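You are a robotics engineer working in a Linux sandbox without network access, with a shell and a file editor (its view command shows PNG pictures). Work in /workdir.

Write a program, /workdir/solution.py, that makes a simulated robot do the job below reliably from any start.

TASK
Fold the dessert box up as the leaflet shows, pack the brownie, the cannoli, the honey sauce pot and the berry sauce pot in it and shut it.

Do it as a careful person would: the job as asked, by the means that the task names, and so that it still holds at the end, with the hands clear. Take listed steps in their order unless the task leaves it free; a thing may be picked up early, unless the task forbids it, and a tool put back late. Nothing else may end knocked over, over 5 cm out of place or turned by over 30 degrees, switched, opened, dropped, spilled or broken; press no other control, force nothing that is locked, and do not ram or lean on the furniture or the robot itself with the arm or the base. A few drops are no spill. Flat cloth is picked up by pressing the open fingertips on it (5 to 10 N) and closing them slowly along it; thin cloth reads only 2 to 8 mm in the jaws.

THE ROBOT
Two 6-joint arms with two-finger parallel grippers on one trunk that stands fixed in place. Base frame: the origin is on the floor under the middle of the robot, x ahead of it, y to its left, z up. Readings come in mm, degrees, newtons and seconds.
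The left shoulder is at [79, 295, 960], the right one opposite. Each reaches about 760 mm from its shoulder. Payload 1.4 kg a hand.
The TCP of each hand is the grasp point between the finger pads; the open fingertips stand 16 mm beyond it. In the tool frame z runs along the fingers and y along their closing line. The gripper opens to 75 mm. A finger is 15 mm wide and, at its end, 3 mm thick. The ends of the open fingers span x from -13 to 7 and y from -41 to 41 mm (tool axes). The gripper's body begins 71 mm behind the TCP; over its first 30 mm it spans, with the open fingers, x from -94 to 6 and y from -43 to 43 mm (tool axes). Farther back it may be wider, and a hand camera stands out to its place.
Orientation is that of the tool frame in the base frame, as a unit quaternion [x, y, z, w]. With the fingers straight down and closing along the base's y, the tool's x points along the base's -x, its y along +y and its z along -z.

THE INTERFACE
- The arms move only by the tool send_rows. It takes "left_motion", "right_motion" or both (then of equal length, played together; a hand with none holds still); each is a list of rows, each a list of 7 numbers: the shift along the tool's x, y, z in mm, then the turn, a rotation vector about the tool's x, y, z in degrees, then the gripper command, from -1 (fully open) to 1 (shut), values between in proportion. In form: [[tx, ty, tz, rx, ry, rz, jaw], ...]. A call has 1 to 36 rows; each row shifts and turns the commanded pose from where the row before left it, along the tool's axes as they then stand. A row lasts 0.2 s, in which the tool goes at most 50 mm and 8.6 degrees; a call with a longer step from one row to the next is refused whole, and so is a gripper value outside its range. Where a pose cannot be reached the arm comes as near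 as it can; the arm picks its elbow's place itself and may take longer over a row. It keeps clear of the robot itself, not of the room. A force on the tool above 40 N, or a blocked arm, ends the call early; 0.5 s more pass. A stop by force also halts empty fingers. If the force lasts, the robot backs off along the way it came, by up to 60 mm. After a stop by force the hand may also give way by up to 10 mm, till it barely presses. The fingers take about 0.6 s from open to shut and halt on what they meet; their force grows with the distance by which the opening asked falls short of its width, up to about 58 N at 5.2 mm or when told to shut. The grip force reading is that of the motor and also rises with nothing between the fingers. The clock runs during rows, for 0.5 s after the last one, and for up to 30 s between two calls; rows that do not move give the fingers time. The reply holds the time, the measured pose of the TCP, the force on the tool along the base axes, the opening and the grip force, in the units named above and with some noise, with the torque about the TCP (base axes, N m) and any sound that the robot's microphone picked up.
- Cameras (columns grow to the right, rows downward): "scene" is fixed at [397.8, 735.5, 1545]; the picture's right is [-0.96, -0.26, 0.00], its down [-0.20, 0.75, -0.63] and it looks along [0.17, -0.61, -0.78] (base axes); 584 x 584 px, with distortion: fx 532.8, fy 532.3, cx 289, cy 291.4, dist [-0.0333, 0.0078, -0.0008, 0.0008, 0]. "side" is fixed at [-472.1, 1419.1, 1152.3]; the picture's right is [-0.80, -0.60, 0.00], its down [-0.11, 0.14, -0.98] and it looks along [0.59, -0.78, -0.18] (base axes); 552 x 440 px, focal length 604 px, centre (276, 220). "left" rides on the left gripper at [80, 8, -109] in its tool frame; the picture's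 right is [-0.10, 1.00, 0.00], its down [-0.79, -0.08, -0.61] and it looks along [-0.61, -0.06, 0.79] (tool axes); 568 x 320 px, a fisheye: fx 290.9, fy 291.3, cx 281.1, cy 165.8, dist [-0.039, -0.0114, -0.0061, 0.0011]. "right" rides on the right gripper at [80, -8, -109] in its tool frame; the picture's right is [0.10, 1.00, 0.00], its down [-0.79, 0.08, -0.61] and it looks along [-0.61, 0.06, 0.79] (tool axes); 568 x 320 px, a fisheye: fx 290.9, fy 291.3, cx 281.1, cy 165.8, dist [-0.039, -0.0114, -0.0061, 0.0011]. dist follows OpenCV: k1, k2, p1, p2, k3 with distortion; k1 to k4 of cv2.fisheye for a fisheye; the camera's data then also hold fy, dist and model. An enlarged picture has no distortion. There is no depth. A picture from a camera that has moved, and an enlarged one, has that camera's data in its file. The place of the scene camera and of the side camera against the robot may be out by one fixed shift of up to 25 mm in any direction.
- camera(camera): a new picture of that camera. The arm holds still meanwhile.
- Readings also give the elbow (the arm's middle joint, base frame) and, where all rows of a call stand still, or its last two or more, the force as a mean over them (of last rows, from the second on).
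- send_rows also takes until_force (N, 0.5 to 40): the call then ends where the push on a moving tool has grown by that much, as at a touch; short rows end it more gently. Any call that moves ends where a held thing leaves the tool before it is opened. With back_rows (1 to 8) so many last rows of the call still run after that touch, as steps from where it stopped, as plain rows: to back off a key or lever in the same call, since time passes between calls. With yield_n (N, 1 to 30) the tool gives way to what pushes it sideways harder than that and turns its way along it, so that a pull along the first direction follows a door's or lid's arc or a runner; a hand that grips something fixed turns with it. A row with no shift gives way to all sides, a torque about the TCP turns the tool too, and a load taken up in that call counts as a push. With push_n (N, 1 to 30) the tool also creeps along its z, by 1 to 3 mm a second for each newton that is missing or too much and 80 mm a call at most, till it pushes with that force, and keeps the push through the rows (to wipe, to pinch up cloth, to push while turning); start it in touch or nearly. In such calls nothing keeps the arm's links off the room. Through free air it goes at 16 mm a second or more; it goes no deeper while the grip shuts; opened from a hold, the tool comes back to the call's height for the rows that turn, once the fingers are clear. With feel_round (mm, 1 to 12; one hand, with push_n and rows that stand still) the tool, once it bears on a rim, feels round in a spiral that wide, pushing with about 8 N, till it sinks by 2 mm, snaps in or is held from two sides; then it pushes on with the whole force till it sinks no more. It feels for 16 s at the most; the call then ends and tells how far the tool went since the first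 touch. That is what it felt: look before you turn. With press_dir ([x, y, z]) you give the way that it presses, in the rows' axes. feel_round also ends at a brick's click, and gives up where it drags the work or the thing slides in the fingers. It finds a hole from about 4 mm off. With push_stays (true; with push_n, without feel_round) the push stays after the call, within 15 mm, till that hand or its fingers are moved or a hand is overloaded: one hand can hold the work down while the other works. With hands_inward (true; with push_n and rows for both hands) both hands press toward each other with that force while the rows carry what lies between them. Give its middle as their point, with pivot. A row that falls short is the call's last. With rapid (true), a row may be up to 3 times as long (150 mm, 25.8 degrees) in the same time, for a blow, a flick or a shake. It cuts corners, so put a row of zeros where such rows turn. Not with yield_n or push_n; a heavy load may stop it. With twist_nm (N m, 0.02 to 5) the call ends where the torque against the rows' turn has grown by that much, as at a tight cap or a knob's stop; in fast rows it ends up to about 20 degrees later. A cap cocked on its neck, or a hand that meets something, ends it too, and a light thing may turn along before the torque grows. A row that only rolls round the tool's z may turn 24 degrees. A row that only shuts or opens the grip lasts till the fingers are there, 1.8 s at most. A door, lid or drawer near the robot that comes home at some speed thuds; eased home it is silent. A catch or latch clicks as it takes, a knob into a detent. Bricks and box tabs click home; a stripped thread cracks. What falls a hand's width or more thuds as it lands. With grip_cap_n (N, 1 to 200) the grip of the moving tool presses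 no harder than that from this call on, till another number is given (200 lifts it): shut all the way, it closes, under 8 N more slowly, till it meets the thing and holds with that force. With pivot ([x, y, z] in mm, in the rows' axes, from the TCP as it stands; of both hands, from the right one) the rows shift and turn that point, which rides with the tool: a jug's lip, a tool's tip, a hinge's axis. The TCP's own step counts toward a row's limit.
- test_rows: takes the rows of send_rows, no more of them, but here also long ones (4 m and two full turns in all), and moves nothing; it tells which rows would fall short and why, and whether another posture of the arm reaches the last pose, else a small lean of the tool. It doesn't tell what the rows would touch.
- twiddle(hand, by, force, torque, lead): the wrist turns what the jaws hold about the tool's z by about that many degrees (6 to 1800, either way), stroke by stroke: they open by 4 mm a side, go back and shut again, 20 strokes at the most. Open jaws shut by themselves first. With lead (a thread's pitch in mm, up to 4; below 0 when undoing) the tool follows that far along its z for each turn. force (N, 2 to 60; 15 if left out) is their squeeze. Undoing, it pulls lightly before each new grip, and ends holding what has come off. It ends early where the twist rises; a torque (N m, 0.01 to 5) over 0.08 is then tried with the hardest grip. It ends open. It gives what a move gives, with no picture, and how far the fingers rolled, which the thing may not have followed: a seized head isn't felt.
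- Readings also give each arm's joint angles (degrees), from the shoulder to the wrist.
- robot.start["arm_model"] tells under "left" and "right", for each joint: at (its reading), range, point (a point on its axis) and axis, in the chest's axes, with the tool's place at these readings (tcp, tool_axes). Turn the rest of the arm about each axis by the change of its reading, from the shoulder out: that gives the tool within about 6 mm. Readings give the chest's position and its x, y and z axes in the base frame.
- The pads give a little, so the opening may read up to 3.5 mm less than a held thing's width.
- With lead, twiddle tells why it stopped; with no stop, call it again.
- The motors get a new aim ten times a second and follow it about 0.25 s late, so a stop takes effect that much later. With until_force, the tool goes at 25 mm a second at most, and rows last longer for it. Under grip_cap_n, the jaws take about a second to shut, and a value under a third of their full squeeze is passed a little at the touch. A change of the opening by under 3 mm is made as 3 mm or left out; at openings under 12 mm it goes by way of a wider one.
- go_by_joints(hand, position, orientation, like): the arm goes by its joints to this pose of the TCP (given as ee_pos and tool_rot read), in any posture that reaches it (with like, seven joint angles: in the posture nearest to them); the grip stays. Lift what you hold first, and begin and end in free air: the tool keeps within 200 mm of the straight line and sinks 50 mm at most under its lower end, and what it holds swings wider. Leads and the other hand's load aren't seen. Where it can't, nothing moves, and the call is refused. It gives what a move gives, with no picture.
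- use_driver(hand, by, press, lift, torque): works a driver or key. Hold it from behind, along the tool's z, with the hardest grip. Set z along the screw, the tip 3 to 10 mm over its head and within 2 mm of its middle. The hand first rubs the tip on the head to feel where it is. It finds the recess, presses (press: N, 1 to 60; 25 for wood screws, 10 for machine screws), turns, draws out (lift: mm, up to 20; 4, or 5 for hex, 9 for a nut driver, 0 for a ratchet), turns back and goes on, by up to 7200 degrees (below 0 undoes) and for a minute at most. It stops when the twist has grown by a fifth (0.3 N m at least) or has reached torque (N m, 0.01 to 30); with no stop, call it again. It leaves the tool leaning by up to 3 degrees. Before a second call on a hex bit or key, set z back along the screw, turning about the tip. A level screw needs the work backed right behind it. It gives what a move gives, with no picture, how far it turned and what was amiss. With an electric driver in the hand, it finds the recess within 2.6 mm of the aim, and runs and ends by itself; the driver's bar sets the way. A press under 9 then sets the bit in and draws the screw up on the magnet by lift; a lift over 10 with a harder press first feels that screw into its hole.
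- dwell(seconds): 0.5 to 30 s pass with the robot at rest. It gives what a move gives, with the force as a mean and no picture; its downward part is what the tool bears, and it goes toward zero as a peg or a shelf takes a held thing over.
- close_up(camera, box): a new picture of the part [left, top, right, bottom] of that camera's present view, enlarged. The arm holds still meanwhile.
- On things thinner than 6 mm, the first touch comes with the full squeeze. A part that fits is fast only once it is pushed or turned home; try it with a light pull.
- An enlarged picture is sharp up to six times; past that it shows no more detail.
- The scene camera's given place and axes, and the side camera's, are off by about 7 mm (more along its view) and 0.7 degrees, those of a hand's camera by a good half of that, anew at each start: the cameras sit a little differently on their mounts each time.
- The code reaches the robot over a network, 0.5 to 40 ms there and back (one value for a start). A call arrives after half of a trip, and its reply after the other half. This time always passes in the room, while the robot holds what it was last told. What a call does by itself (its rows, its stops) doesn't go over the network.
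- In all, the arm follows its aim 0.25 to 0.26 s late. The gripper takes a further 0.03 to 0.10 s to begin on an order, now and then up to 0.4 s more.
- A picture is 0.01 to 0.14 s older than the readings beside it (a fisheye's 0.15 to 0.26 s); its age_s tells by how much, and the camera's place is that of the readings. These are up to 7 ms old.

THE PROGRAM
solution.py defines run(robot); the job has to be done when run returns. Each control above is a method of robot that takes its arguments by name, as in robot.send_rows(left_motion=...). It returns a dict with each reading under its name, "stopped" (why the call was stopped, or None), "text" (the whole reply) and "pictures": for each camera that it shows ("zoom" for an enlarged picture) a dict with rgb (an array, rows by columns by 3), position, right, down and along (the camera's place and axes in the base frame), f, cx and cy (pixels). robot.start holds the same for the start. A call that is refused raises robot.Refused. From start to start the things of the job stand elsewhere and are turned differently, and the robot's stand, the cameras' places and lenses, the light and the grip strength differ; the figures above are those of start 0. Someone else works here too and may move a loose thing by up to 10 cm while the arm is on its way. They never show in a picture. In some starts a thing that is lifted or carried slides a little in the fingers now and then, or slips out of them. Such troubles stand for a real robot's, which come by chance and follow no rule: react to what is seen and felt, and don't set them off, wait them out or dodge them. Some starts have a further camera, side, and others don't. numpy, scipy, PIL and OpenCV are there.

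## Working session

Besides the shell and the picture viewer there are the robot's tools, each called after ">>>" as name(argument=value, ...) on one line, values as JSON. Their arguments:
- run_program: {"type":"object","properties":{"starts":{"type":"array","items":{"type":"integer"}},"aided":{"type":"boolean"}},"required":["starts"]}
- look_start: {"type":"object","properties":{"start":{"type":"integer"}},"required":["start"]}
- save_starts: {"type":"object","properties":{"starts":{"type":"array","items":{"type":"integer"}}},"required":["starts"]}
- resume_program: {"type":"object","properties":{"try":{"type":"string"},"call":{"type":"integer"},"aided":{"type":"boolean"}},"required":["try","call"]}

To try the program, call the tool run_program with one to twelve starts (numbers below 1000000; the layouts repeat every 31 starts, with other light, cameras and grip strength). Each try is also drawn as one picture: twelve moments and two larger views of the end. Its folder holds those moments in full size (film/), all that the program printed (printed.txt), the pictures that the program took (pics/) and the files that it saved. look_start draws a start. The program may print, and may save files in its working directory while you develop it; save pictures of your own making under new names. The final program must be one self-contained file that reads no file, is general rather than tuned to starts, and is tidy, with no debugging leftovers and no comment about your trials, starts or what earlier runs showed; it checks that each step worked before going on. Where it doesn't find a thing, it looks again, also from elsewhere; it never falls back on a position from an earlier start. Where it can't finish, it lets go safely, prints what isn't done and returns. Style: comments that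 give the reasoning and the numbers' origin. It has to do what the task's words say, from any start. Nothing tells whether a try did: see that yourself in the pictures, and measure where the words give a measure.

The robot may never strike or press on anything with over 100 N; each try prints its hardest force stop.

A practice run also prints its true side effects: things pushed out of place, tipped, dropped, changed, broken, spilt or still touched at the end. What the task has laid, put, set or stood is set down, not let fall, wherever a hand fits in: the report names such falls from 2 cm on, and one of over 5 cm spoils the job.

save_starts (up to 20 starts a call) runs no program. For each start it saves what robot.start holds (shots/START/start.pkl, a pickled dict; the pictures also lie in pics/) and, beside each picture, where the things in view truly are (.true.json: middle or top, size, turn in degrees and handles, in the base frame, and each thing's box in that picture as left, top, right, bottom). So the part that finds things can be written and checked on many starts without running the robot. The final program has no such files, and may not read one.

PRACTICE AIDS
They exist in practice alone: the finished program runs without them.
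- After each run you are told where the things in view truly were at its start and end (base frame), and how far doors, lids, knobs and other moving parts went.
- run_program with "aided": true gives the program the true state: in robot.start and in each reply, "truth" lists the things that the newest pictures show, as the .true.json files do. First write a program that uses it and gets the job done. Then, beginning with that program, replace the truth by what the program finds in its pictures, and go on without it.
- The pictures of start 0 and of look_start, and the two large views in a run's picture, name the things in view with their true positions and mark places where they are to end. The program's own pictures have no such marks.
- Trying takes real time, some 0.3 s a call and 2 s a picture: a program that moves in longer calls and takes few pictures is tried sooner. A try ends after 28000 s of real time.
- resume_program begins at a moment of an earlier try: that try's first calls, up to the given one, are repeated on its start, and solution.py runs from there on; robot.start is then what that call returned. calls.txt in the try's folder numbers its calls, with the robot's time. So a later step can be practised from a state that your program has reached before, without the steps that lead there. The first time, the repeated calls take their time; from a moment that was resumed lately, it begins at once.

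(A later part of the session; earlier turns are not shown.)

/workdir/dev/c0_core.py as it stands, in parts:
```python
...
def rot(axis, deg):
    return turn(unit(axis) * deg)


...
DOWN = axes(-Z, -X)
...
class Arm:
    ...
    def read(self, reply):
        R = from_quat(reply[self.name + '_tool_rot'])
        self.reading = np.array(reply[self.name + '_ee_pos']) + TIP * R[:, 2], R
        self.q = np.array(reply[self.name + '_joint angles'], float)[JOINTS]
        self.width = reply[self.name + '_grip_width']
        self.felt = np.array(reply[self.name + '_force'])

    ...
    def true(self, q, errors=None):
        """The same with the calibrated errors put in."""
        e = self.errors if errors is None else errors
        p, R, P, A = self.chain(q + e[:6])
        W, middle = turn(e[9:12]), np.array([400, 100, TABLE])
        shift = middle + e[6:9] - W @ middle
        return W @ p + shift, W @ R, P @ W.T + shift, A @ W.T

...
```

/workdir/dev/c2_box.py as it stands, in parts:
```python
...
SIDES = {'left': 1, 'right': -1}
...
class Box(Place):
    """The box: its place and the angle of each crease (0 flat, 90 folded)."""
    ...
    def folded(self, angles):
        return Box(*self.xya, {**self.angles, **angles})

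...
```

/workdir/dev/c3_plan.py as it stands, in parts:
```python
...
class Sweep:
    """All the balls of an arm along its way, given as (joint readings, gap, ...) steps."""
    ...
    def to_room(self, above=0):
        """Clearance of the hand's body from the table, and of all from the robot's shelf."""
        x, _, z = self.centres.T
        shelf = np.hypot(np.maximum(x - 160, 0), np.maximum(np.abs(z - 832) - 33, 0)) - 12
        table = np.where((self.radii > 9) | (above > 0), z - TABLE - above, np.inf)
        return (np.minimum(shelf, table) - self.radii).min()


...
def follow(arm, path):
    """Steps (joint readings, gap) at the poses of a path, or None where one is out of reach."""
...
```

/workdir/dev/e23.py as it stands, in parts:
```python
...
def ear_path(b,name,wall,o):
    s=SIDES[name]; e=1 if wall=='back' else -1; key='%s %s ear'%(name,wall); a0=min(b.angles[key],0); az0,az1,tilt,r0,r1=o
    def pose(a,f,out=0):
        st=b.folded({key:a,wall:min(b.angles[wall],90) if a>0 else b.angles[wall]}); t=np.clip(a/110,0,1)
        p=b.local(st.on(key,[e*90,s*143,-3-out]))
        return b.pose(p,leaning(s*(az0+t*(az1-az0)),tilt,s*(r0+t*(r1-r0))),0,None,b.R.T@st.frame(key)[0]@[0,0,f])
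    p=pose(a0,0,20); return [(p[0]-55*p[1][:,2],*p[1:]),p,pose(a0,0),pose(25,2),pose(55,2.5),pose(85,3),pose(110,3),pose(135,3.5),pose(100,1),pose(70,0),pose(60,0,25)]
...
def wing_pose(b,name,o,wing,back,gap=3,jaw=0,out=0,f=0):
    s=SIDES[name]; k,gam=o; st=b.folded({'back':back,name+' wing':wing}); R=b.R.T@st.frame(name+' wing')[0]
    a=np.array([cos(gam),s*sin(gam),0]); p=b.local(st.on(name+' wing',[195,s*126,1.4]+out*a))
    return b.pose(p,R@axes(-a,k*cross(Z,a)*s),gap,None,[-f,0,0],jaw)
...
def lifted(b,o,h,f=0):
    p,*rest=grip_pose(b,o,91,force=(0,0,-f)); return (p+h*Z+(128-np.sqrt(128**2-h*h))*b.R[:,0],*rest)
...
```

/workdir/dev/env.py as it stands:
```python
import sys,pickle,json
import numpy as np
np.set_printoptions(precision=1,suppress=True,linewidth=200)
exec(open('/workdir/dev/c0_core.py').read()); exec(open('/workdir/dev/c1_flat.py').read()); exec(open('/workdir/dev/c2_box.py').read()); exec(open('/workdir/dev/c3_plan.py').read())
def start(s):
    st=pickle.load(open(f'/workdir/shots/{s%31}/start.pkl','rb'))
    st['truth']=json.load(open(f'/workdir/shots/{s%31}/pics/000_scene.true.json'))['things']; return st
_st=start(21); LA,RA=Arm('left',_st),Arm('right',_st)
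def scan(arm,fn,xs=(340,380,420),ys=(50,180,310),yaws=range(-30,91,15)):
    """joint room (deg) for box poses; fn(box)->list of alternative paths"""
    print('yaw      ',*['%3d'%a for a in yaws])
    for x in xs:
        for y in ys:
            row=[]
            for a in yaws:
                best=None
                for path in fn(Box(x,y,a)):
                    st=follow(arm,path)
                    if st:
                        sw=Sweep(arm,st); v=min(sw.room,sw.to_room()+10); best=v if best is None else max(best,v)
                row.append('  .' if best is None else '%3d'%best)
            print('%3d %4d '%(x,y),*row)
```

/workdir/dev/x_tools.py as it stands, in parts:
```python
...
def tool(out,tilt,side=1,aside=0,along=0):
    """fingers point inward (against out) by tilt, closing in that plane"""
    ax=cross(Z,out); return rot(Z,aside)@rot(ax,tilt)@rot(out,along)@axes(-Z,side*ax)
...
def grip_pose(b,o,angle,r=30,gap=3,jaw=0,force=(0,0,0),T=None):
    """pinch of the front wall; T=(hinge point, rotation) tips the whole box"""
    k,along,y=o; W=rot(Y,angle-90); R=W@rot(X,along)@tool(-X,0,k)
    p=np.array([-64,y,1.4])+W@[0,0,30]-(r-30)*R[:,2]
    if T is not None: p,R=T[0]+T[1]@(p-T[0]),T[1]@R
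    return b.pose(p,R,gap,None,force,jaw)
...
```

```bash
cd /workdir; cat > /tmp/t6.py <<'E'
exec(open('/workdir/dev/env.py').read())
print([t['name'] for t in start(0)['truth']][:8]); 
rows=[]
for s in range(31):
    st=start(s); T={}
    import glob
    for f in glob.glob(f'/workdir/shots/{s}/pics/000_*.true.json'):
        for t in json.load(open(f))['things']: T[t['name']]=t
    b=T['dessert box']; c=b['centre']
    it=[(n[:2],*map(int,T[n]['centre'][:2])) for n in ('brownie','cannoli','honey sauce pot','berry sauce pot') if n in T]
    rows.append((c[1],s,int(c[0]),int(c[1]),int(b['yaw']+90),'side' in st['pictures'],np.round(st['pictures']['scene']['position']).astype(int).tolist(),it))
for r in sorted(rows): print(*r[1:])
E
python3 /tmp/t6.py
```

```text
['dessert box', 'brownie', 'dessert box inside', 'cannoli', 'honey sauce pot', 'berry sauce pot', 'dessert box front wall', 'dessert box right front ear']
19 414 41 -7 True [130, -593, 1667] [('br', 485, -306), ('ca', 516, -237), ('ho', 416, -352), ('be', 429, -436)]
12 453 117 33 True [244, 451, 1650] [('br', 492, -315), ('ca', 507, -389), ('ho', 521, -238), ('be', 462, -177)]
25 365 120 -7 True [-320, 752, 2167] [('br', 402, -265), ('ca', 328, -278), ('ho', 479, -297), ('be', 541, -239)]
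8 343 141 29 True [149, 998, 1660] [('br', 426, -225), ('ca', 501, -223), ('ho', 355, -182), ('be', 284, -230)]
21 386 152 3 True [76, 636, 1969] [('br', 471, -182), ('ca', 546, -178), ('ho', 399, -141), ('be', 329, -190)]
29 421 152 -19 True [127, 887, 1774] [('br', 524, -163), ('ca', 597, -146), ('ho', 446, -135), ('be', 386, -196)]
5 407 167 1 True [-258, 610, 1753] [('br', 471, -222), ('ca', 545, -207), ('ho', 394, -191), ('be', 332, -249)]
18 426 179 37 True [612, 798, 1865] [('br', 412, -257), ('ca', 341, -231), ('ho', 462, -323), ('be', 545, -305)]
27 420 181 22 True [310, 636, 1575] [('br', 467, -232), ('ca', 542, -239), ('ho', 401, -181), ('be', 326, -220)]
17 479 187 11 True [278, 481, 1682] [('br', 575, -166), ('ca', 650, -156), ('ho', 500, -130), ('be', 435, -185)]
23 383 190 -14 True [251, 1029, 1622] [('br', 496, -208), ('ca', 485, -133), ('ho', 463, -284), ('be', 519, -348)]
14 472 198 3 True [47, 386, 1635] [('br', 507, -161), ('ca', 432, -151), ('ho', 570, -215), ('be', 647, -180)]
15 374 199 1 True [-512, 1006, 1860] [('br', 401, -317), ('ca', 443, -379), ('ho', 398, -234), ('be', 320, -201)]
10 329 201 28 True [939, 332, 1549] [('br', 420, -233), ('ca', 495, -232), ('ho', 349, -189), ('be', 278, -236)]
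20 439 201 -10 True [-57, 672, 1883] [('br', 525, -116), ('ca', 573, -57), ('ho', 447, -142), ('be', 437, -227)]
3 330 202 30 True [1142, 554, 1732] [('br', 364, -189), ('ca', 297, -154), ('ho', 405, -261), ('be', 490, -253)]
16 450 202 -12 True [-202, 693, 2281] [('br', 493, -176), ('ca', 442, -120), ('ho', 507, -257), ('be', 590, -279)]
24 316 212 -22 True [127, 1016, 1644] [('br', 421, -176), ('ca', 496, -167), ('ho', 347, -140), ('be', 281, -194)]
13 395 214 -2 True [305, 691, 1557] [('br', 525, -168), ('ca', 599, -153), ('ho', 447, -139), ('be', 387, -198)]
9 338 219 26 True [-11, 711, 1396] [('br', 399, -148), ('ca', 348, -93), ('ho', 414, -229), ('be', 497, -250)]
30 384 224 -8 True [-1, 1032, 1607] [('br', 481, -116), ('ca', 556, -109), ('ho', 408, -77), ('be', 340, -129)]
11 443 226 8 True [315, 718, 1521] [('br', 457, -248), ('ca', 420, -314), ('ho', 531, -210), ('be', 527, -125)]
7 420 234 -11 True [201, 766, 1934] [('br', 541, -264), ('ca', 549, -339), ('ho', 577, -190), ('be', 524, -123)]
28 427 243 -27 True [335, 660, 1624] [('br', 516, -93), ('ca', 591, -82), ('ho', 441, -60), ('be', 376, -116)]
0 483 254 9 True [398, 736, 1545] [('br', 569, -122), ('ca', 645, -127), ('ho', 503, -72), ('be', 428, -113)]
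2 376 270 36 True [-47, 1464, 1783] [('br', 468, -131), ('ca', 541, -110), ('ho', 389, -107), ('be', 333, -171)]
6 380 289 -20 True [992, 121, 1632] [('br', 468, -105), ('ca', 541, -85), ('ho', 389, -82), ('be', 333, -145)]
1 357 297 13 True [-380, -783, 1995] [('br', 434, -118), ('ca', 510, -113), ('ho', 361, -78), ('be', 293, -129)]
4 353 314 8 True [57, 670, 1583] [('br', 476, -63), ('ca', 551, -56), ('ho', 402, -24), ('be', 335, -76)]
26 432 316 -28 True [364, 797, 1508] [('br', 526, -97), ('ca', 602, -103), ('ho', 460, -47), ('be', 385, -87)]
22 456 334 6 True [397, 855, 1485] [('br', 573, -41), ('ca', 647, -25), ('ho', 495, -11), ('be', 435, -71)]
```

```bash
cd /workdir
cat > /tmp/t5.py <<'E'
exec(open('/workdir/dev/env.py').read()); exec(open('/workdir/dev/x_tools.py').read()); exec(open('/workdir/dev/e23.py').read())
def sc(arm,paths):
    best=-99,0
    for k,p in enumerate(paths):
        st=follow(arm,p)
        if st: sw=Sweep(arm,st); best=max(best,(min(sw.room,sw.to_room()+5),k))
    return '%3d/%d'%best
def st2(b,s,al):
    R=rot(Y,al)@DOWN; x=np.interp(-al,[20,45],[-15,8])
    return [b.pose([x,s*y,z],R,g) for y,z,g in ((170,105,75),(85,80,75),(100,22,10))]
for name,arm,h in (('right',RA,LA),('left',LA,RA)):
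  s=SIDES[name]
  for y in ((60,130,190) if s<0 else (60,130,190)):
    for x in (360,400,440):
      row=[]
      for yaw in np.array([-12,0,15,30]):
        b=Box(x,y,yaw)
        ro=sc(arm,[st2(b,s,a) for a in (-20,-30,-38,-45)])
        ho=sc(h,[[grip_pose(b,(k,s*30,-s*60),90)] for k in(1,-1)])
        row.append('%3d: %s %s |'%(yaw,ro,ho))
      print(name[0],x,'%3d'%y,*row)
print('stage 1 right: front ear, back ear, wing, sweep, holder')
s=-1; name='right'; arm=RA
for y in (160,230,290):
  for x in (390,420,450):
    row=[]
    for yaw in (0,-8,-16):
        b=Box(x,y,yaw).folded({'front':85,'back':90,'flap':66})
        fe=sc(arm,[[ear_path(b,name,'front',(z0,z,t,r,r))[i] for i in (0,1,4,7)] for t in (35,50) for r in (0,40) for z0,z in((-45,-80),(-70,-70))])
        be=sc(arm,[[ear_path(b,name,'back',(-80,-20,t,r0,r1))[i] for i in (1,4,7)] for t in (50,57) for r0,r1 in((90,30),(60,60))])
        w=sc(arm,[[wing_pose(b,name,(1,m),a,88) for a in (0,-33)] for m in (20,40,60,75,90)])
        ro=sc(arm,[[b.pose([-15,s*yy,z],tool(s*Y,50,k,0,a),g,-s*Y) for yy,z,g in ((262,13,0),(130,120,75),(50,80,75))] for k in (1,-1) for a in (0,-20,20)])
        ho=sc(LA,[[grip_pose(b,(k,s*25,-s*60),90),lifted(b,(k,s*25,-s*60),55)] for k in(1,-1)])
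        row.append('%3d: %s %s %s %s %s|'%(yaw,fe,be,w,ro,ho))
    print(x,y,*row)
E
time python3 /tmp/t5.py
```

```text
r 360  60 -12:   5/0  41/1 |   0:  25/0  35/1 |  15:  56/0  30/1 |  30:  61/1  20/1 |
r 400  60 -12:  45/0  38/1 |   0:  56/1  45/1 |  15:  64/1  38/1 |  30:  65/1  36/1 |
r 440  60 -12:  55/2  35/1 |   0:  61/1  52/1 |  15:  65/1  48/1 |  30:  60/1  44/1 |
r 360 130 -12:   5/0  44/0 |   0:  25/0  32/1 |  15:  52/1  24/1 |  30:  64/1  20/1 |
r 400 130 -12:  40/1  47/0 |   0:  57/2  41/1 |  15:  60/1  33/1 |  30:  60/1  28/1 |
r 440 130 -12:  51/2  46/0 |   0:  59/2  39/1 |  15:  59/2  43/1 |  30:  59/2  37/1 |
r 360 190 -12:   5/0  48/0 |   0:  25/0  37/0 |  15:  52/1  23/1 |  30:  59/2  16/1 |
r 400 190 -12:  33/2  45/0 |   0:  52/2  46/0 |  15:  56/2  32/1 |  30:  55/2  25/1 |
r 440 190 -12:  39/3  40/0 |   0:  43/2  44/0 |  15:  46/2  42/1 |  30:  43/2  35/1 |
l 360  60 -12:  46/0  49/0 |   0:  25/0  51/0 |  15:   2/0  57/0 |  30:  -9/0  36/0 |
l 400  60 -12:  55/0  57/0 |   0:  51/0  60/0 |  15:  42/0  53/0 |  30:  30/0  35/1 |
l 440  60 -12:  56/1  65/0 |   0:  57/0  64/0 |  15:  53/0  49/0 |  30:  49/0  36/1 |
l 360 130 -12:  40/0  65/0 |   0:  25/0  66/0 |  15:   2/0  63/0 |  30:  -9/0  45/0 |
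l 400 130 -12:  50/0  72/0 |   0:  45/0  68/0 |  15:  40/0  59/0 |  30:  30/0  41/0 |
l 440 130 -12:  54/0  71/0 |   0:  55/0  65/0 |  15:  50/0  52/0 |  30:  43/0  35/0 |
l 360 190 -12:  38/0  65/0 |   0:  25/0  70/0 |  15:   2/0  61/0 |  30:  -9/0  47/0 |
l 400 190 -12:  48/0  64/0 |   0:  43/0  62/0 |  15:  37/0  54/0 |  30:  30/0  38/0 |
l 440 190 -12:  53/0  54/0 |   0:  53/0  52/0 |  15:  47/0  42/0 |  30:  42/0  22/1 |
stage 1 right: front ear, back ear, wing, sweep, holder
390 160   0:  41/1  39/3 -99/0  38/3  37/1|  -8:  13/1  37/0   8/2  38/3  42/0| -16: -21/1  37/0  28/1  18/4  36/0|
420 160   0:  46/1  41/3 -99/0  38/3  36/1|  -8:  43/1  37/0 -99/0  38/3  39/0| -16:   4/1  37/0  27/2  28/3  32/0|
450 160   0:  54/3  40/3 -99/0  38/3  35/1|  -8:  49/1  37/0 -99/0  38/3  36/0| -16:  33/1  37/0  15/2  38/3  29/0|
390 230   0:  54/1  37/0 -99/0  38/3  40/0|  -8:  13/1  37/0  12/3  38/3  34/0| -16: -21/1  37/0  29/2  18/4  29/0|
420 230   0:  55/1  37/3 -99/0  38/3  38/0|  -8:  43/1  37/0 -99/0  38/3  32/0| -16:   4/1  37/0  28/2  28/3  26/0|
450 230   0:  47/1  35/3 -99/0  38/3  36/0|  -8:  49/1  37/0 -99/0  38/3  29/0| -16:  33/1  37/0  13/3  38/3  22/0|
390 290   0:  40/1  37/0 -99/0  38/3  33/0|  -8:  13/1  37/0   5/3  38/3  28/0| -16: -21/1  37/0  32/2  18/4  23/0|
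420 290   0:  31/3  34/3 -99/0  38/3  31/0|  -8:  33/1  37/0   3/4  38/3  25/0| -16:   4/1  30/0  18/3  28/3  20/0|
450 290   0:  41/7  17/2 -99/0  36/5  29/0|  -8:  28/5  28/3 -99/0  38/3  22/0| -16:  21/5  21/0  16/3  38/3  16/0|
real	0m5.317s
user	0m5.326s
sys	0m0.087s
```

```bash
cd /workdir; cat mk.sh; ls dev runs | head -120
```

```text
#!/bin/bash
cd /workdir/dev; cat c[0-9]_*.py dbg.py x_tools.py "$@" > ../solution.py; python3 -m py_compile ../solution.py
dev:
an1.py
an2.py
an3.py
an4.py
an5.py
an6.py
an7.py
base.py
c0_core.py
c1_flat.py
c2_box.py
c3_plan.py
cal14.pkl
cal17.pkl
cal19.pkl
cal21.pkl
cal25.pkl
ck
dbg.py
e1.py
e10.py
e11.py
e12.py
e13.py
e14.py
e15.py
e16.py
e17.py
e18.py
e19.py
e2.py
e20.py
e21.py
e22.py
e23.py
e3.py
e4.py
e5.py
e6.py
e7.py
e8.py
e9.py
env.py
fake.py
fit19.pkl
fit25.pkl
kin.py
lg.py
lock
rect.py
x_tools.py

runs:
003_start15
004_start15
005_start6
006_start19
007_start19
007_start25
008_start25
009_start25
009_start56
009_start87
010_start25
011_start19
011_start21
011_start25
012_start14
012_start17
013_start14
014_start14
015_start19
015_start21
015_start25
016_start21
016_start25
017_start21
018_start21
019_start25
020_start21
021_start25
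022_start21
023_start21
024_start21
025_start21
026_start21
027_start21
028_start21
029_start21
030_start21
031_start21
032_start21
033_start21
034_start21
035_start21
036_start21
037_start21
038_start21
039_start21
040_start21
041_start21
```

```bash
cd /workdir; cat dev/c0_core.py
```

```text
from itertools import product

import cv2
import numpy as np
from scipy.ndimage import map_coordinates
from scipy.optimize import least_squares
from scipy.sparse.csgraph import dijkstra
from scipy.spatial.distance import cdist

X, Y, Z = np.eye(3)
TABLE = 740.0      # height of the table top; the hands are calibrated against what lies on it
CARD = 2.8         # thickness of the board


class Failed(Exception):
    """A step could not be brought to its end."""


# ---------------------------------------------------------------- geometry

def unit(v):
    v = np.asarray(v, float)
    return v / np.linalg.norm(v)


def cross(a, b):
    a, b = np.asarray(a, float), np.asarray(b, float)
    return a[..., [1, 2, 0]] * b[..., [2, 0, 1]] - a[..., [2, 0, 1]] * b[..., [1, 2, 0]]


def turn(w):
    """Rotation matrix of a rotation vector in degrees."""
    return cv2.Rodrigues(np.radians(np.asarray(w, float)))[0]


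def rot(axis, deg):
    return turn(unit(axis) * deg)


def rotvec(R):
    """Rotation vector in degrees of a rotation matrix."""
    v = np.array([R[2, 1] - R[1, 2], R[0, 2] - R[2, 0], R[1, 0] - R[0, 1]]) / 2
    s, c = np.sqrt(v @ v), (np.trace(R) - 1) / 2
    if s < 1e-6:
        return np.degrees(v if c > 0 else cv2.Rodrigues(R)[0].ravel())
    return np.degrees(v * np.arctan2(s, c) / s)


def from_quat(q):
    x, y, z, w = unit(q)
    return np.array([[1 - 2 * (y * y + z * z), 2 * (x * y - z * w), 2 * (x * z + y * w)],
                     [2 * (x * y + z * w), 1 - 2 * (x * x + z * z), 2 * (y * z - x * w)],
                     [2 * (x * z - y * w), 2 * (y * z + x * w), 1 - 2 * (x * x + y * y)]])


def axes(z, x):
    """Tool orientation with the fingers along z and their straight edge towards x."""
    z, x = unit(z), np.asarray(x, float)
    x = unit(x - z * (x @ z))
    return np.column_stack([x, cross(z, x), z])


def sin(deg):
    return np.sin(np.radians(deg))


def cos(deg):
    return np.cos(np.radians(deg))


def azimuth(v):
    return np.degrees(np.arctan2(v[1], v[0]))


DOWN = axes(-Z, -X)


# ---------------------------------------------------------------- arms

JOINTS = [0, 1, 3, 4, 5, 6]     # the readings list seven joints, of which the third is fixed
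TIP = 16.0                      # the fingertips stand this far beyond the TCP
# A joint rests short of its aim by friction / stiffness (degrees); the aim leads it by as much.
SLACK = np.array([0.3, 1.6, 0.95, 1.2, 0.95, 1.0])
# Stiffness of the joints (N m / rad), from how far they give under a known push.
STIFF = np.array([80, 80, 80, 10, 10, 10.0])
MOST_LEAD = 15  # degrees; from about 20 on the robot takes the arm for blocked
FLEX = 0.1      # the links give by this share more, which the motors' readings do not show
# Unknown errors of an arm and their likely size: six joint zeros (degrees), shift (mm) and turn
# of the whole arm against the table, shift and turn of the camera on its mount.
ERRORS = np.array([2, 2, 2, 3, 3, 3, 15, 15, 10, .7, .7, 2, 3, 3, 3, .4, .4, .4])


class Arm:
    """Kinematics of one arm. Poses are those of the point midway between the fingertips."""

    def __init__(self, name, start):
        self.name = name
        model = start['arm_model'][name]
        chest, origin = np.array(start['chest axes']).T, np.array(start['chest position'])
        self.at = np.array(model['at'])[JOINTS]
        self.limits = np.array(model['range'])[JOINTS]
        self.points = np.array(model['point'])[JOINTS] @ chest.T + origin
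        self.axes = np.array([unit(chest @ a) for a in np.array(model['axis'])[JOINTS]])
        tool = chest @ np.array(model['tool_axes']).T
        self.R0 = axes(tool[:, 2], tool[:, 0])
        self.p0 = chest @ model['tcp'] + origin + TIP * self.R0[:, 2]
        self.errors = np.zeros(len(ERRORS))
        self.read(start)
        camera, (p, R) = View(start['pictures'][name]), self.reading
        self.mount = R.T @ (camera.p - p), R.T @ camera.R
        self.aim = self.reading         # the commanded pose, which the rows shift and turn
        self.goal = self.q.copy()       # where the joints are meant to be
        self.way = np.zeros(6)          # the way each joint last went
        self.trim = np.zeros(6)         # what the readings have shown to be missing in the aim
        self.force = np.zeros(6)
        self.gap = self.width
        self.lost = False               # whether the robot has changed the commanded pose

    def read(self, reply):
        R = from_quat(reply[self.name + '_tool_rot'])
        self.reading = np.array(reply[self.name + '_ee_pos']) + TIP * R[:, 2], R
        self.q = np.array(reply[self.name + '_joint angles'], float)[JOINTS]
        self.width = reply[self.name + '_grip_width']
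        self.felt = np.array(reply[self.name + '_force'])

    def chain(self, q):
        """Pose as the robot reckons it, with each joint's place and axis."""
        R, t = np.eye(3), np.zeros(3)
        P, A = np.zeros((6, 3)), np.zeros((6, 3))
        for i in range(6):
            P[i], A[i] = R @ self.points[i] + t, R @ self.axes[i]
            R = R @ turn(self.axes[i] * (q[i] - self.at[i]))
            t = P[i] - R @ self.points[i]
        return R @ self.p0 + t, R @ self.R0, P, A

    def true(self, q, errors=None):
        """The same with the calibrated errors put in."""
        e = self.errors if errors is None else errors
        p, R, P, A = self.chain(q + e[:6])
        W, middle = turn(e[9:12]), np.array([400, 100, TABLE])
        shift = middle + e[6:9] - W @ middle
        return W @ p + shift, W @ R, P @ W.T + shift, A @ W.T

    def pose(self):
        return self.true(self.q - FLEX * self.lead(self.q, self.force))[:2]

    def missing(self):
        """The further force that would bring the fingertips from where they are to their goal."""
        p, _, P, A = self.true(self.goal)
        J = cross(A, p - P).T
        return np.linalg.solve(J / (1000 * STIFF) @ J.T + 0.3 * np.eye(3), p - self.pose()[0])

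    def solve(self, p, R, q, errors=None):
        """Joint readings that put the fingertips at (p, R), or None if out of range."""
        q = np.array(q, float)
        for _ in range(25):
            p0, R0, P, A = self.true(q, errors)
            miss = np.r_[p - p0, 200 * np.radians(rotvec(R @ R0.T))]
            if np.abs(miss).max() < 0.05:
                return q
            J = np.vstack([cross(A, p0 - P).T, 200 * A.T])
            step = np.degrees(np.linalg.solve(J.T @ J + 25 * np.eye(6), J.T @ miss))
            q = np.clip(q + step * min(1, 25 / np.abs(step).max()), *self.limits.T)
        return None

    def room(self, q):
        """Degrees left to the nearest joint limit; the stretched elbow counts as one."""
        return min((q - self.limits[:, 0]).min(), (self.limits[:, 1] - q).min(), q[2] - 22)

    def lead(self, q, force):
        """How far the aim must lie beyond the joints for the fingertips to exert this force (N) and
        moment (N mm)."""
        p, _, P, A = self.true(q)
        return np.degrees((cross(A, p - P) @ force[:3] + A @ force[3:]) / 1000 / STIFF)

    def trace(self, path, speed):
        """Joint goals, one for each row, through the poses (p, R[, gap[, force]]) of a path."""
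        q, gap, force = self.goal, self.gap, self.force
        p, R = self.true(q)[:2]
        steps = []
        for pose in path:
            p1, R1 = np.asarray(pose[0], float), pose[1]
            gap1 = gap if len(pose) < 3 or pose[2] is None else pose[2]
            force1 = np.r_[pose[3] if len(pose) > 3 else [], np.zeros(6)][:6]
            w = rotvec(R1 @ R.T)
            n = int(np.ceil(max(np.linalg.norm(p1 - p) / (0.2 * speed), np.linalg.norm(w) / min(7, speed / 12),
                                np.linalg.norm((force1 - force)[:3]) / 5, 1e-6)))
            for t in np.arange(1, n + 1) / n:
                q = self.solve(p + t * (p1 - p), turn(t * w) @ R, q)
                if q is None:
                    raise Failed('the %s arm does not reach %s' % (self.name, np.round(p1)))
                steps.append((q, gap1, force + t * (force1 - force)))
            p, R, gap, force = p1, R1, gap1, force1
        return steps

    def rows(self, steps):
        """Rows that lead the joints to these goals against their friction."""
        rows = []
        for q, gap, force in steps:
            change = q - self.goal
            way = np.where(np.abs(change) > 0.08, np.sign(change), self.way)
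            self.trim[way != self.way] = 0
            self.goal, self.way, self.gap, self.force = q, way, gap, force
            lead = (1 + FLEX) * self.lead(q, force)
            aim = q + way * SLACK + self.trim + lead * min(1, MOST_LEAD / (np.linalg.norm(lead) + 1e-6))
            p1, R1 = self.chain(np.clip(aim, self.limits[:, 0] + 2, self.limits[:, 1] - 2))[:2]
            p, R = self.aim
            shift, w = (p1 - TIP * R1[:, 2]) - (p - TIP * R[:, 2]), rotvec(R.T @ R1)
            n = int(np.ceil(max(np.linalg.norm(shift) / 49, np.linalg.norm(w) / 8.5, 1e-6)))
            for i in range(n):
                rows.append([float(v) for v in (*(R @ turn(w * i / n)).T @ shift / n, *w / n,
                                                np.clip(1 - gap / 37.5, -1, 1))])
            self.aim = p1, R1
        return rows


class Rig:
    """The robot: moves the arms along paths and takes pictures."""

    def __init__(self, robot):
        self.robot = robot
        self.left, self.right = Arm('left', robot.start), Arm('right', robot.start)
        self.arms = (self.left, self.right)
        self.reply = robot.start
        self.clicks = 0

    def other(self, arm):
        return self.right if arm is self.left else self.left

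    def send(self, rows, **options):
        count = max(map(len, rows.values()))
        rows = {a: r + [[0.0] * 6 + r[-1][6:]] * (count - len(r)) for a, r in rows.items()}
        for i in range(0, count, 36):
            self.reply = self.robot.send_rows(**{a.name + '_motion': r[i:i + 36] for a, r in rows.items()},
                                              **options)
            self.clicks += self.reply['text'].count('click')
            note(self)
            for arm in self.arms:
                arm.read(self.reply)
            short = [arm for arm in rows if arm.name + ' hand out of reach' in self.reply['text']]
            if self.reply['stopped'] or short:
                for arm in rows:     # the commanded pose is then about the measured one
                    arm.aim, arm.goal, arm.lost = arm.reading, arm.q.copy(), True
                    arm.way, arm.trim, arm.force = np.zeros(6), np.zeros(6), np.zeros(6)
                return False
        return True

    def regain(self, arm):
        """Command the pose that the hand has, so that the commanded pose is known again."""
        reply, name = self.reply, arm.name
        try:
            self.reply = self.robot.go_by_joints(hand=name, position=reply[name + '_ee_pos'],
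                                                 orientation=reply[name + '_tool_rot'],
                                                 like=reply[name + '_joint angles'])
        except self.robot.Refused:
            return
        arm.aim, arm.goal, arm.way, arm.lost = arm.reading, arm.q.copy(), np.zeros(6), False
        arm.read(self.reply)

    def move(self, paths, speed=200, wait=0, **options):
        """Play a path for each of the arms given; wait adds rows at rest."""
        steps = {arm: arm.trace(path, speed) for arm, path in paths.items()}
        return self.send({arm: arm.rows(s + s[-1:] * wait) for arm, s in steps.items()}, **options)

    def push(self, arm, paths, speed=100, most=26):
        """Play paths against a spring: each makes up for the force that the last one lacked."""
        extra = np.zeros(6)
        for path in paths:
            path = [(p, R, gap, force + extra) for p, R, gap, force in path]
            path = [(p, R, gap, force * min(1, most / (np.linalg.norm(force[:3]) + 1e-6))) for p, R, gap, force in path]
            if not self.move({arm: path}, speed):
                return False
            extra[:3] += 0.7 * arm.missing()
            trace(arm, extra)
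        return True

    def swing(self, arm, goals, gap=None, wait=0):
        """Go through these joint readings in straight lines in joint space."""
        line = [arm.goal]
        for q in goals:
            n = 1
            while True:     # as few rows as keep each within the robot's limits
                leg = [line[-1] + (q - line[-1]) * t for t in np.arange(n + 1) / n]
                poses = [arm.chain(v)[:2] for v in leg]
                worst = max(max(np.linalg.norm(b[0] - a[0]) / 45, np.linalg.norm(rotvec(b[1] @ a[1].T)) / 8)
                            for a, b in zip(poses, poses[1:]))
                if worst <= 1:
                    break
                n = max(n + 1, int(n * worst))
            line += leg[1:]
        gap = arm.gap if gap is None else gap
        return self.send({arm: arm.rows([(v, gap, np.zeros(6)) for v in line[1:] + line[-1:] * wait])})

    def settle(self, arms, within=1.5, rounds=3):
        """Work the joints that rest off their goal closer to it. Only for hands in free air."""
        for _ in range(rounds):
            off = [a for a in arms if np.linalg.norm(a.true(a.goal)[0] - a.pose()[0]) > within]
            if not off:
                return
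            for arm in off:
                miss = arm.goal - arm.q
                way = np.where(np.abs(miss) > 0.15, np.sign(miss), arm.way)
                arm.trim = np.clip(np.where(way == arm.way, arm.trim + 0.8 * miss, 0), -1.5, 1.5)
                arm.way = way
            self.send({a: a.rows([(a.goal, a.gap, a.force)]) for a in off})

    def look(self, arm):
        """A picture from this hand's camera, with what is needed to place it."""
        return hand_view(arm, self.robot.camera(camera=arm.name)['pictures'][arm.name])


# ---------------------------------------------------------------- cameras

class View:
    """A picture with the place of its camera; the columns of R are right, down and along."""

    def __init__(self, picture):
        self.rgb = picture['rgb']
        self.p = np.array(picture['position'], float)
        self.R = np.column_stack([picture[k] for k in ('right', 'down', 'along')]).astype(float)
        self.f = np.array([picture['f'], picture.get('fy', picture['f'])])
        self.centre = np.array([picture['cx'], picture['cy']])
        self.dist = picture.get('dist')
        self.fisheye = picture.get('model') == 'fisheye'
        self.smooth = cv2.GaussianBlur(self.rgb.astype(np.float32), (0, 0), 0.7)

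    def project(self, points, place=None):
        p, R = place or (self.p, self.R)
        x, y, z = np.moveaxis((points - p) @ R, -1, 0)
        k = self.dist
        if self.fisheye:
            r = np.hypot(x, y) + 1e-9
            t = np.arctan2(r, z)
            t2 = np.minimum(t, 1.3) ** 2
            s = t * (1 + t2 * (k[0] + t2 * (k[1] + t2 * (k[2] + t2 * k[3])))) / r
            a, b = x * s, y * s
        else:
            z = np.maximum(z, 1e-3)
            a, b = x / z, y / z
            if k is not None:
                r2 = np.minimum(a * a + b * b, 1.5)
                g = 1 + r2 * (k[0] + r2 * (k[1] + r2 * k[4]))
                a, b = (a * g + 2 * k[2] * a * b + k[3] * (r2 + 2 * a * a),
                        b * g + k[2] * (r2 + 2 * b * b) + 2 * k[3] * a * b)
        return np.stack([a, b], -1) * self.f + self.centre

    def inside(self, pixels, margin=3):
        size = np.array(self.rgb.shape[1::-1])
        return ((pixels > margin) & (pixels < size - 1 - margin)).all(-1)

    def colours(self, pixels):
        return np.stack([map_coordinates(self.smooth[..., k], [pixels[..., 1], pixels[..., 0]], order=1)
                         for k in range(3)], -1)


def hand_view(arm, picture):
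    view = View(picture)
    R = view.R @ arm.mount[1].T      # the camera's given place tells where the hand was read to be
    view.arm, view.q = arm, arm.solve(view.p - R @ arm.mount[0], R, arm.q, np.zeros(len(ERRORS)))
    if view.q is None:
        view.q = arm.q.copy()
    view.p, view.R = camera_place(view, arm.errors)
    return view


def camera_place(view, errors):
    p, R = view.arm.true(view.q, errors)[:2]
    return p + R @ (view.arm.mount[0] + errors[12:15]), R @ turn(errors[15:18]) @ view.arm.mount[1]


# ---------------------------------------------------------------- clearance

def hand_balls(gap, side):
    """Balls (x, y, z, radius) that fill the hand, from the fingertips, in tool axes."""
    balls = []
    for s in (-1, 1):
        y = gap / 2
        balls += [(x, s * (y + dy), z, r) for x, dy, z, r in (
            (4, 2, -2, 2.5), (-3, 2, -2, 2.5), (3, 3, -14, 4), (-14, 3, -14, 4), (1, 5, -30, 6), (-13, 5, -30, 6),
            (-27, 5, -30, 6), (-1, 9, -47, 8), (-21, 9, -47, 8), (-41, 9, -47, 8),
            (-5, 14, -67, 12), (-31, 14, -67, 12), (-57, 14, -69, 12), (-84, 14, -74, 10))]
        balls += [(x, s * 30, -93, 15) for x in (-8, -44, -80)]
    balls += [(-8, 0, -93, 15), (-88, 0, -103, 20), (-44, 0, -120, 31), (-44, 0, -155, 31),
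              (10, 4 * side, -148, 7), (35, 5 * side, -146, 7), (60, 6 * side, -143, 7), (90, 8 * side, -138, 21)]
    return np.array(balls, float)


def arm_balls(arm, q, gap):
    """Centres and radii of balls that fill the hand, the wrist and the forearm."""
    p, R, P, A = arm.true(q)
    hand = hand_balls(gap, np.sign(arm.points[0, 1]))
    wrist = P[4] + A[4] * ((P[5] - P[4]) @ A[4])     # where the last two axes meet
    link = [(wrist, 33), (wrist + 0.9 * (P[4] - wrist), 33), (P[3] + 12 * A[3], 35), (P[3] - 12 * A[3], 35)]
    link += [(P[3] + t * (P[2] - P[3]), 32) for t in (0.25, 0.5, 0.75)] + [(P[2], 50)]
    return (np.vstack([hand[:, :3] @ R.T + p, [c for c, _ in link]]), np.r_[hand[:, 3], [r for _, r in link]])


def between(a, b):
    """Least distance between two sets of balls."""
    return (np.linalg.norm(a[0][:, None] - b[0], axis=2) - a[1][:, None] - b[1]).min()
```

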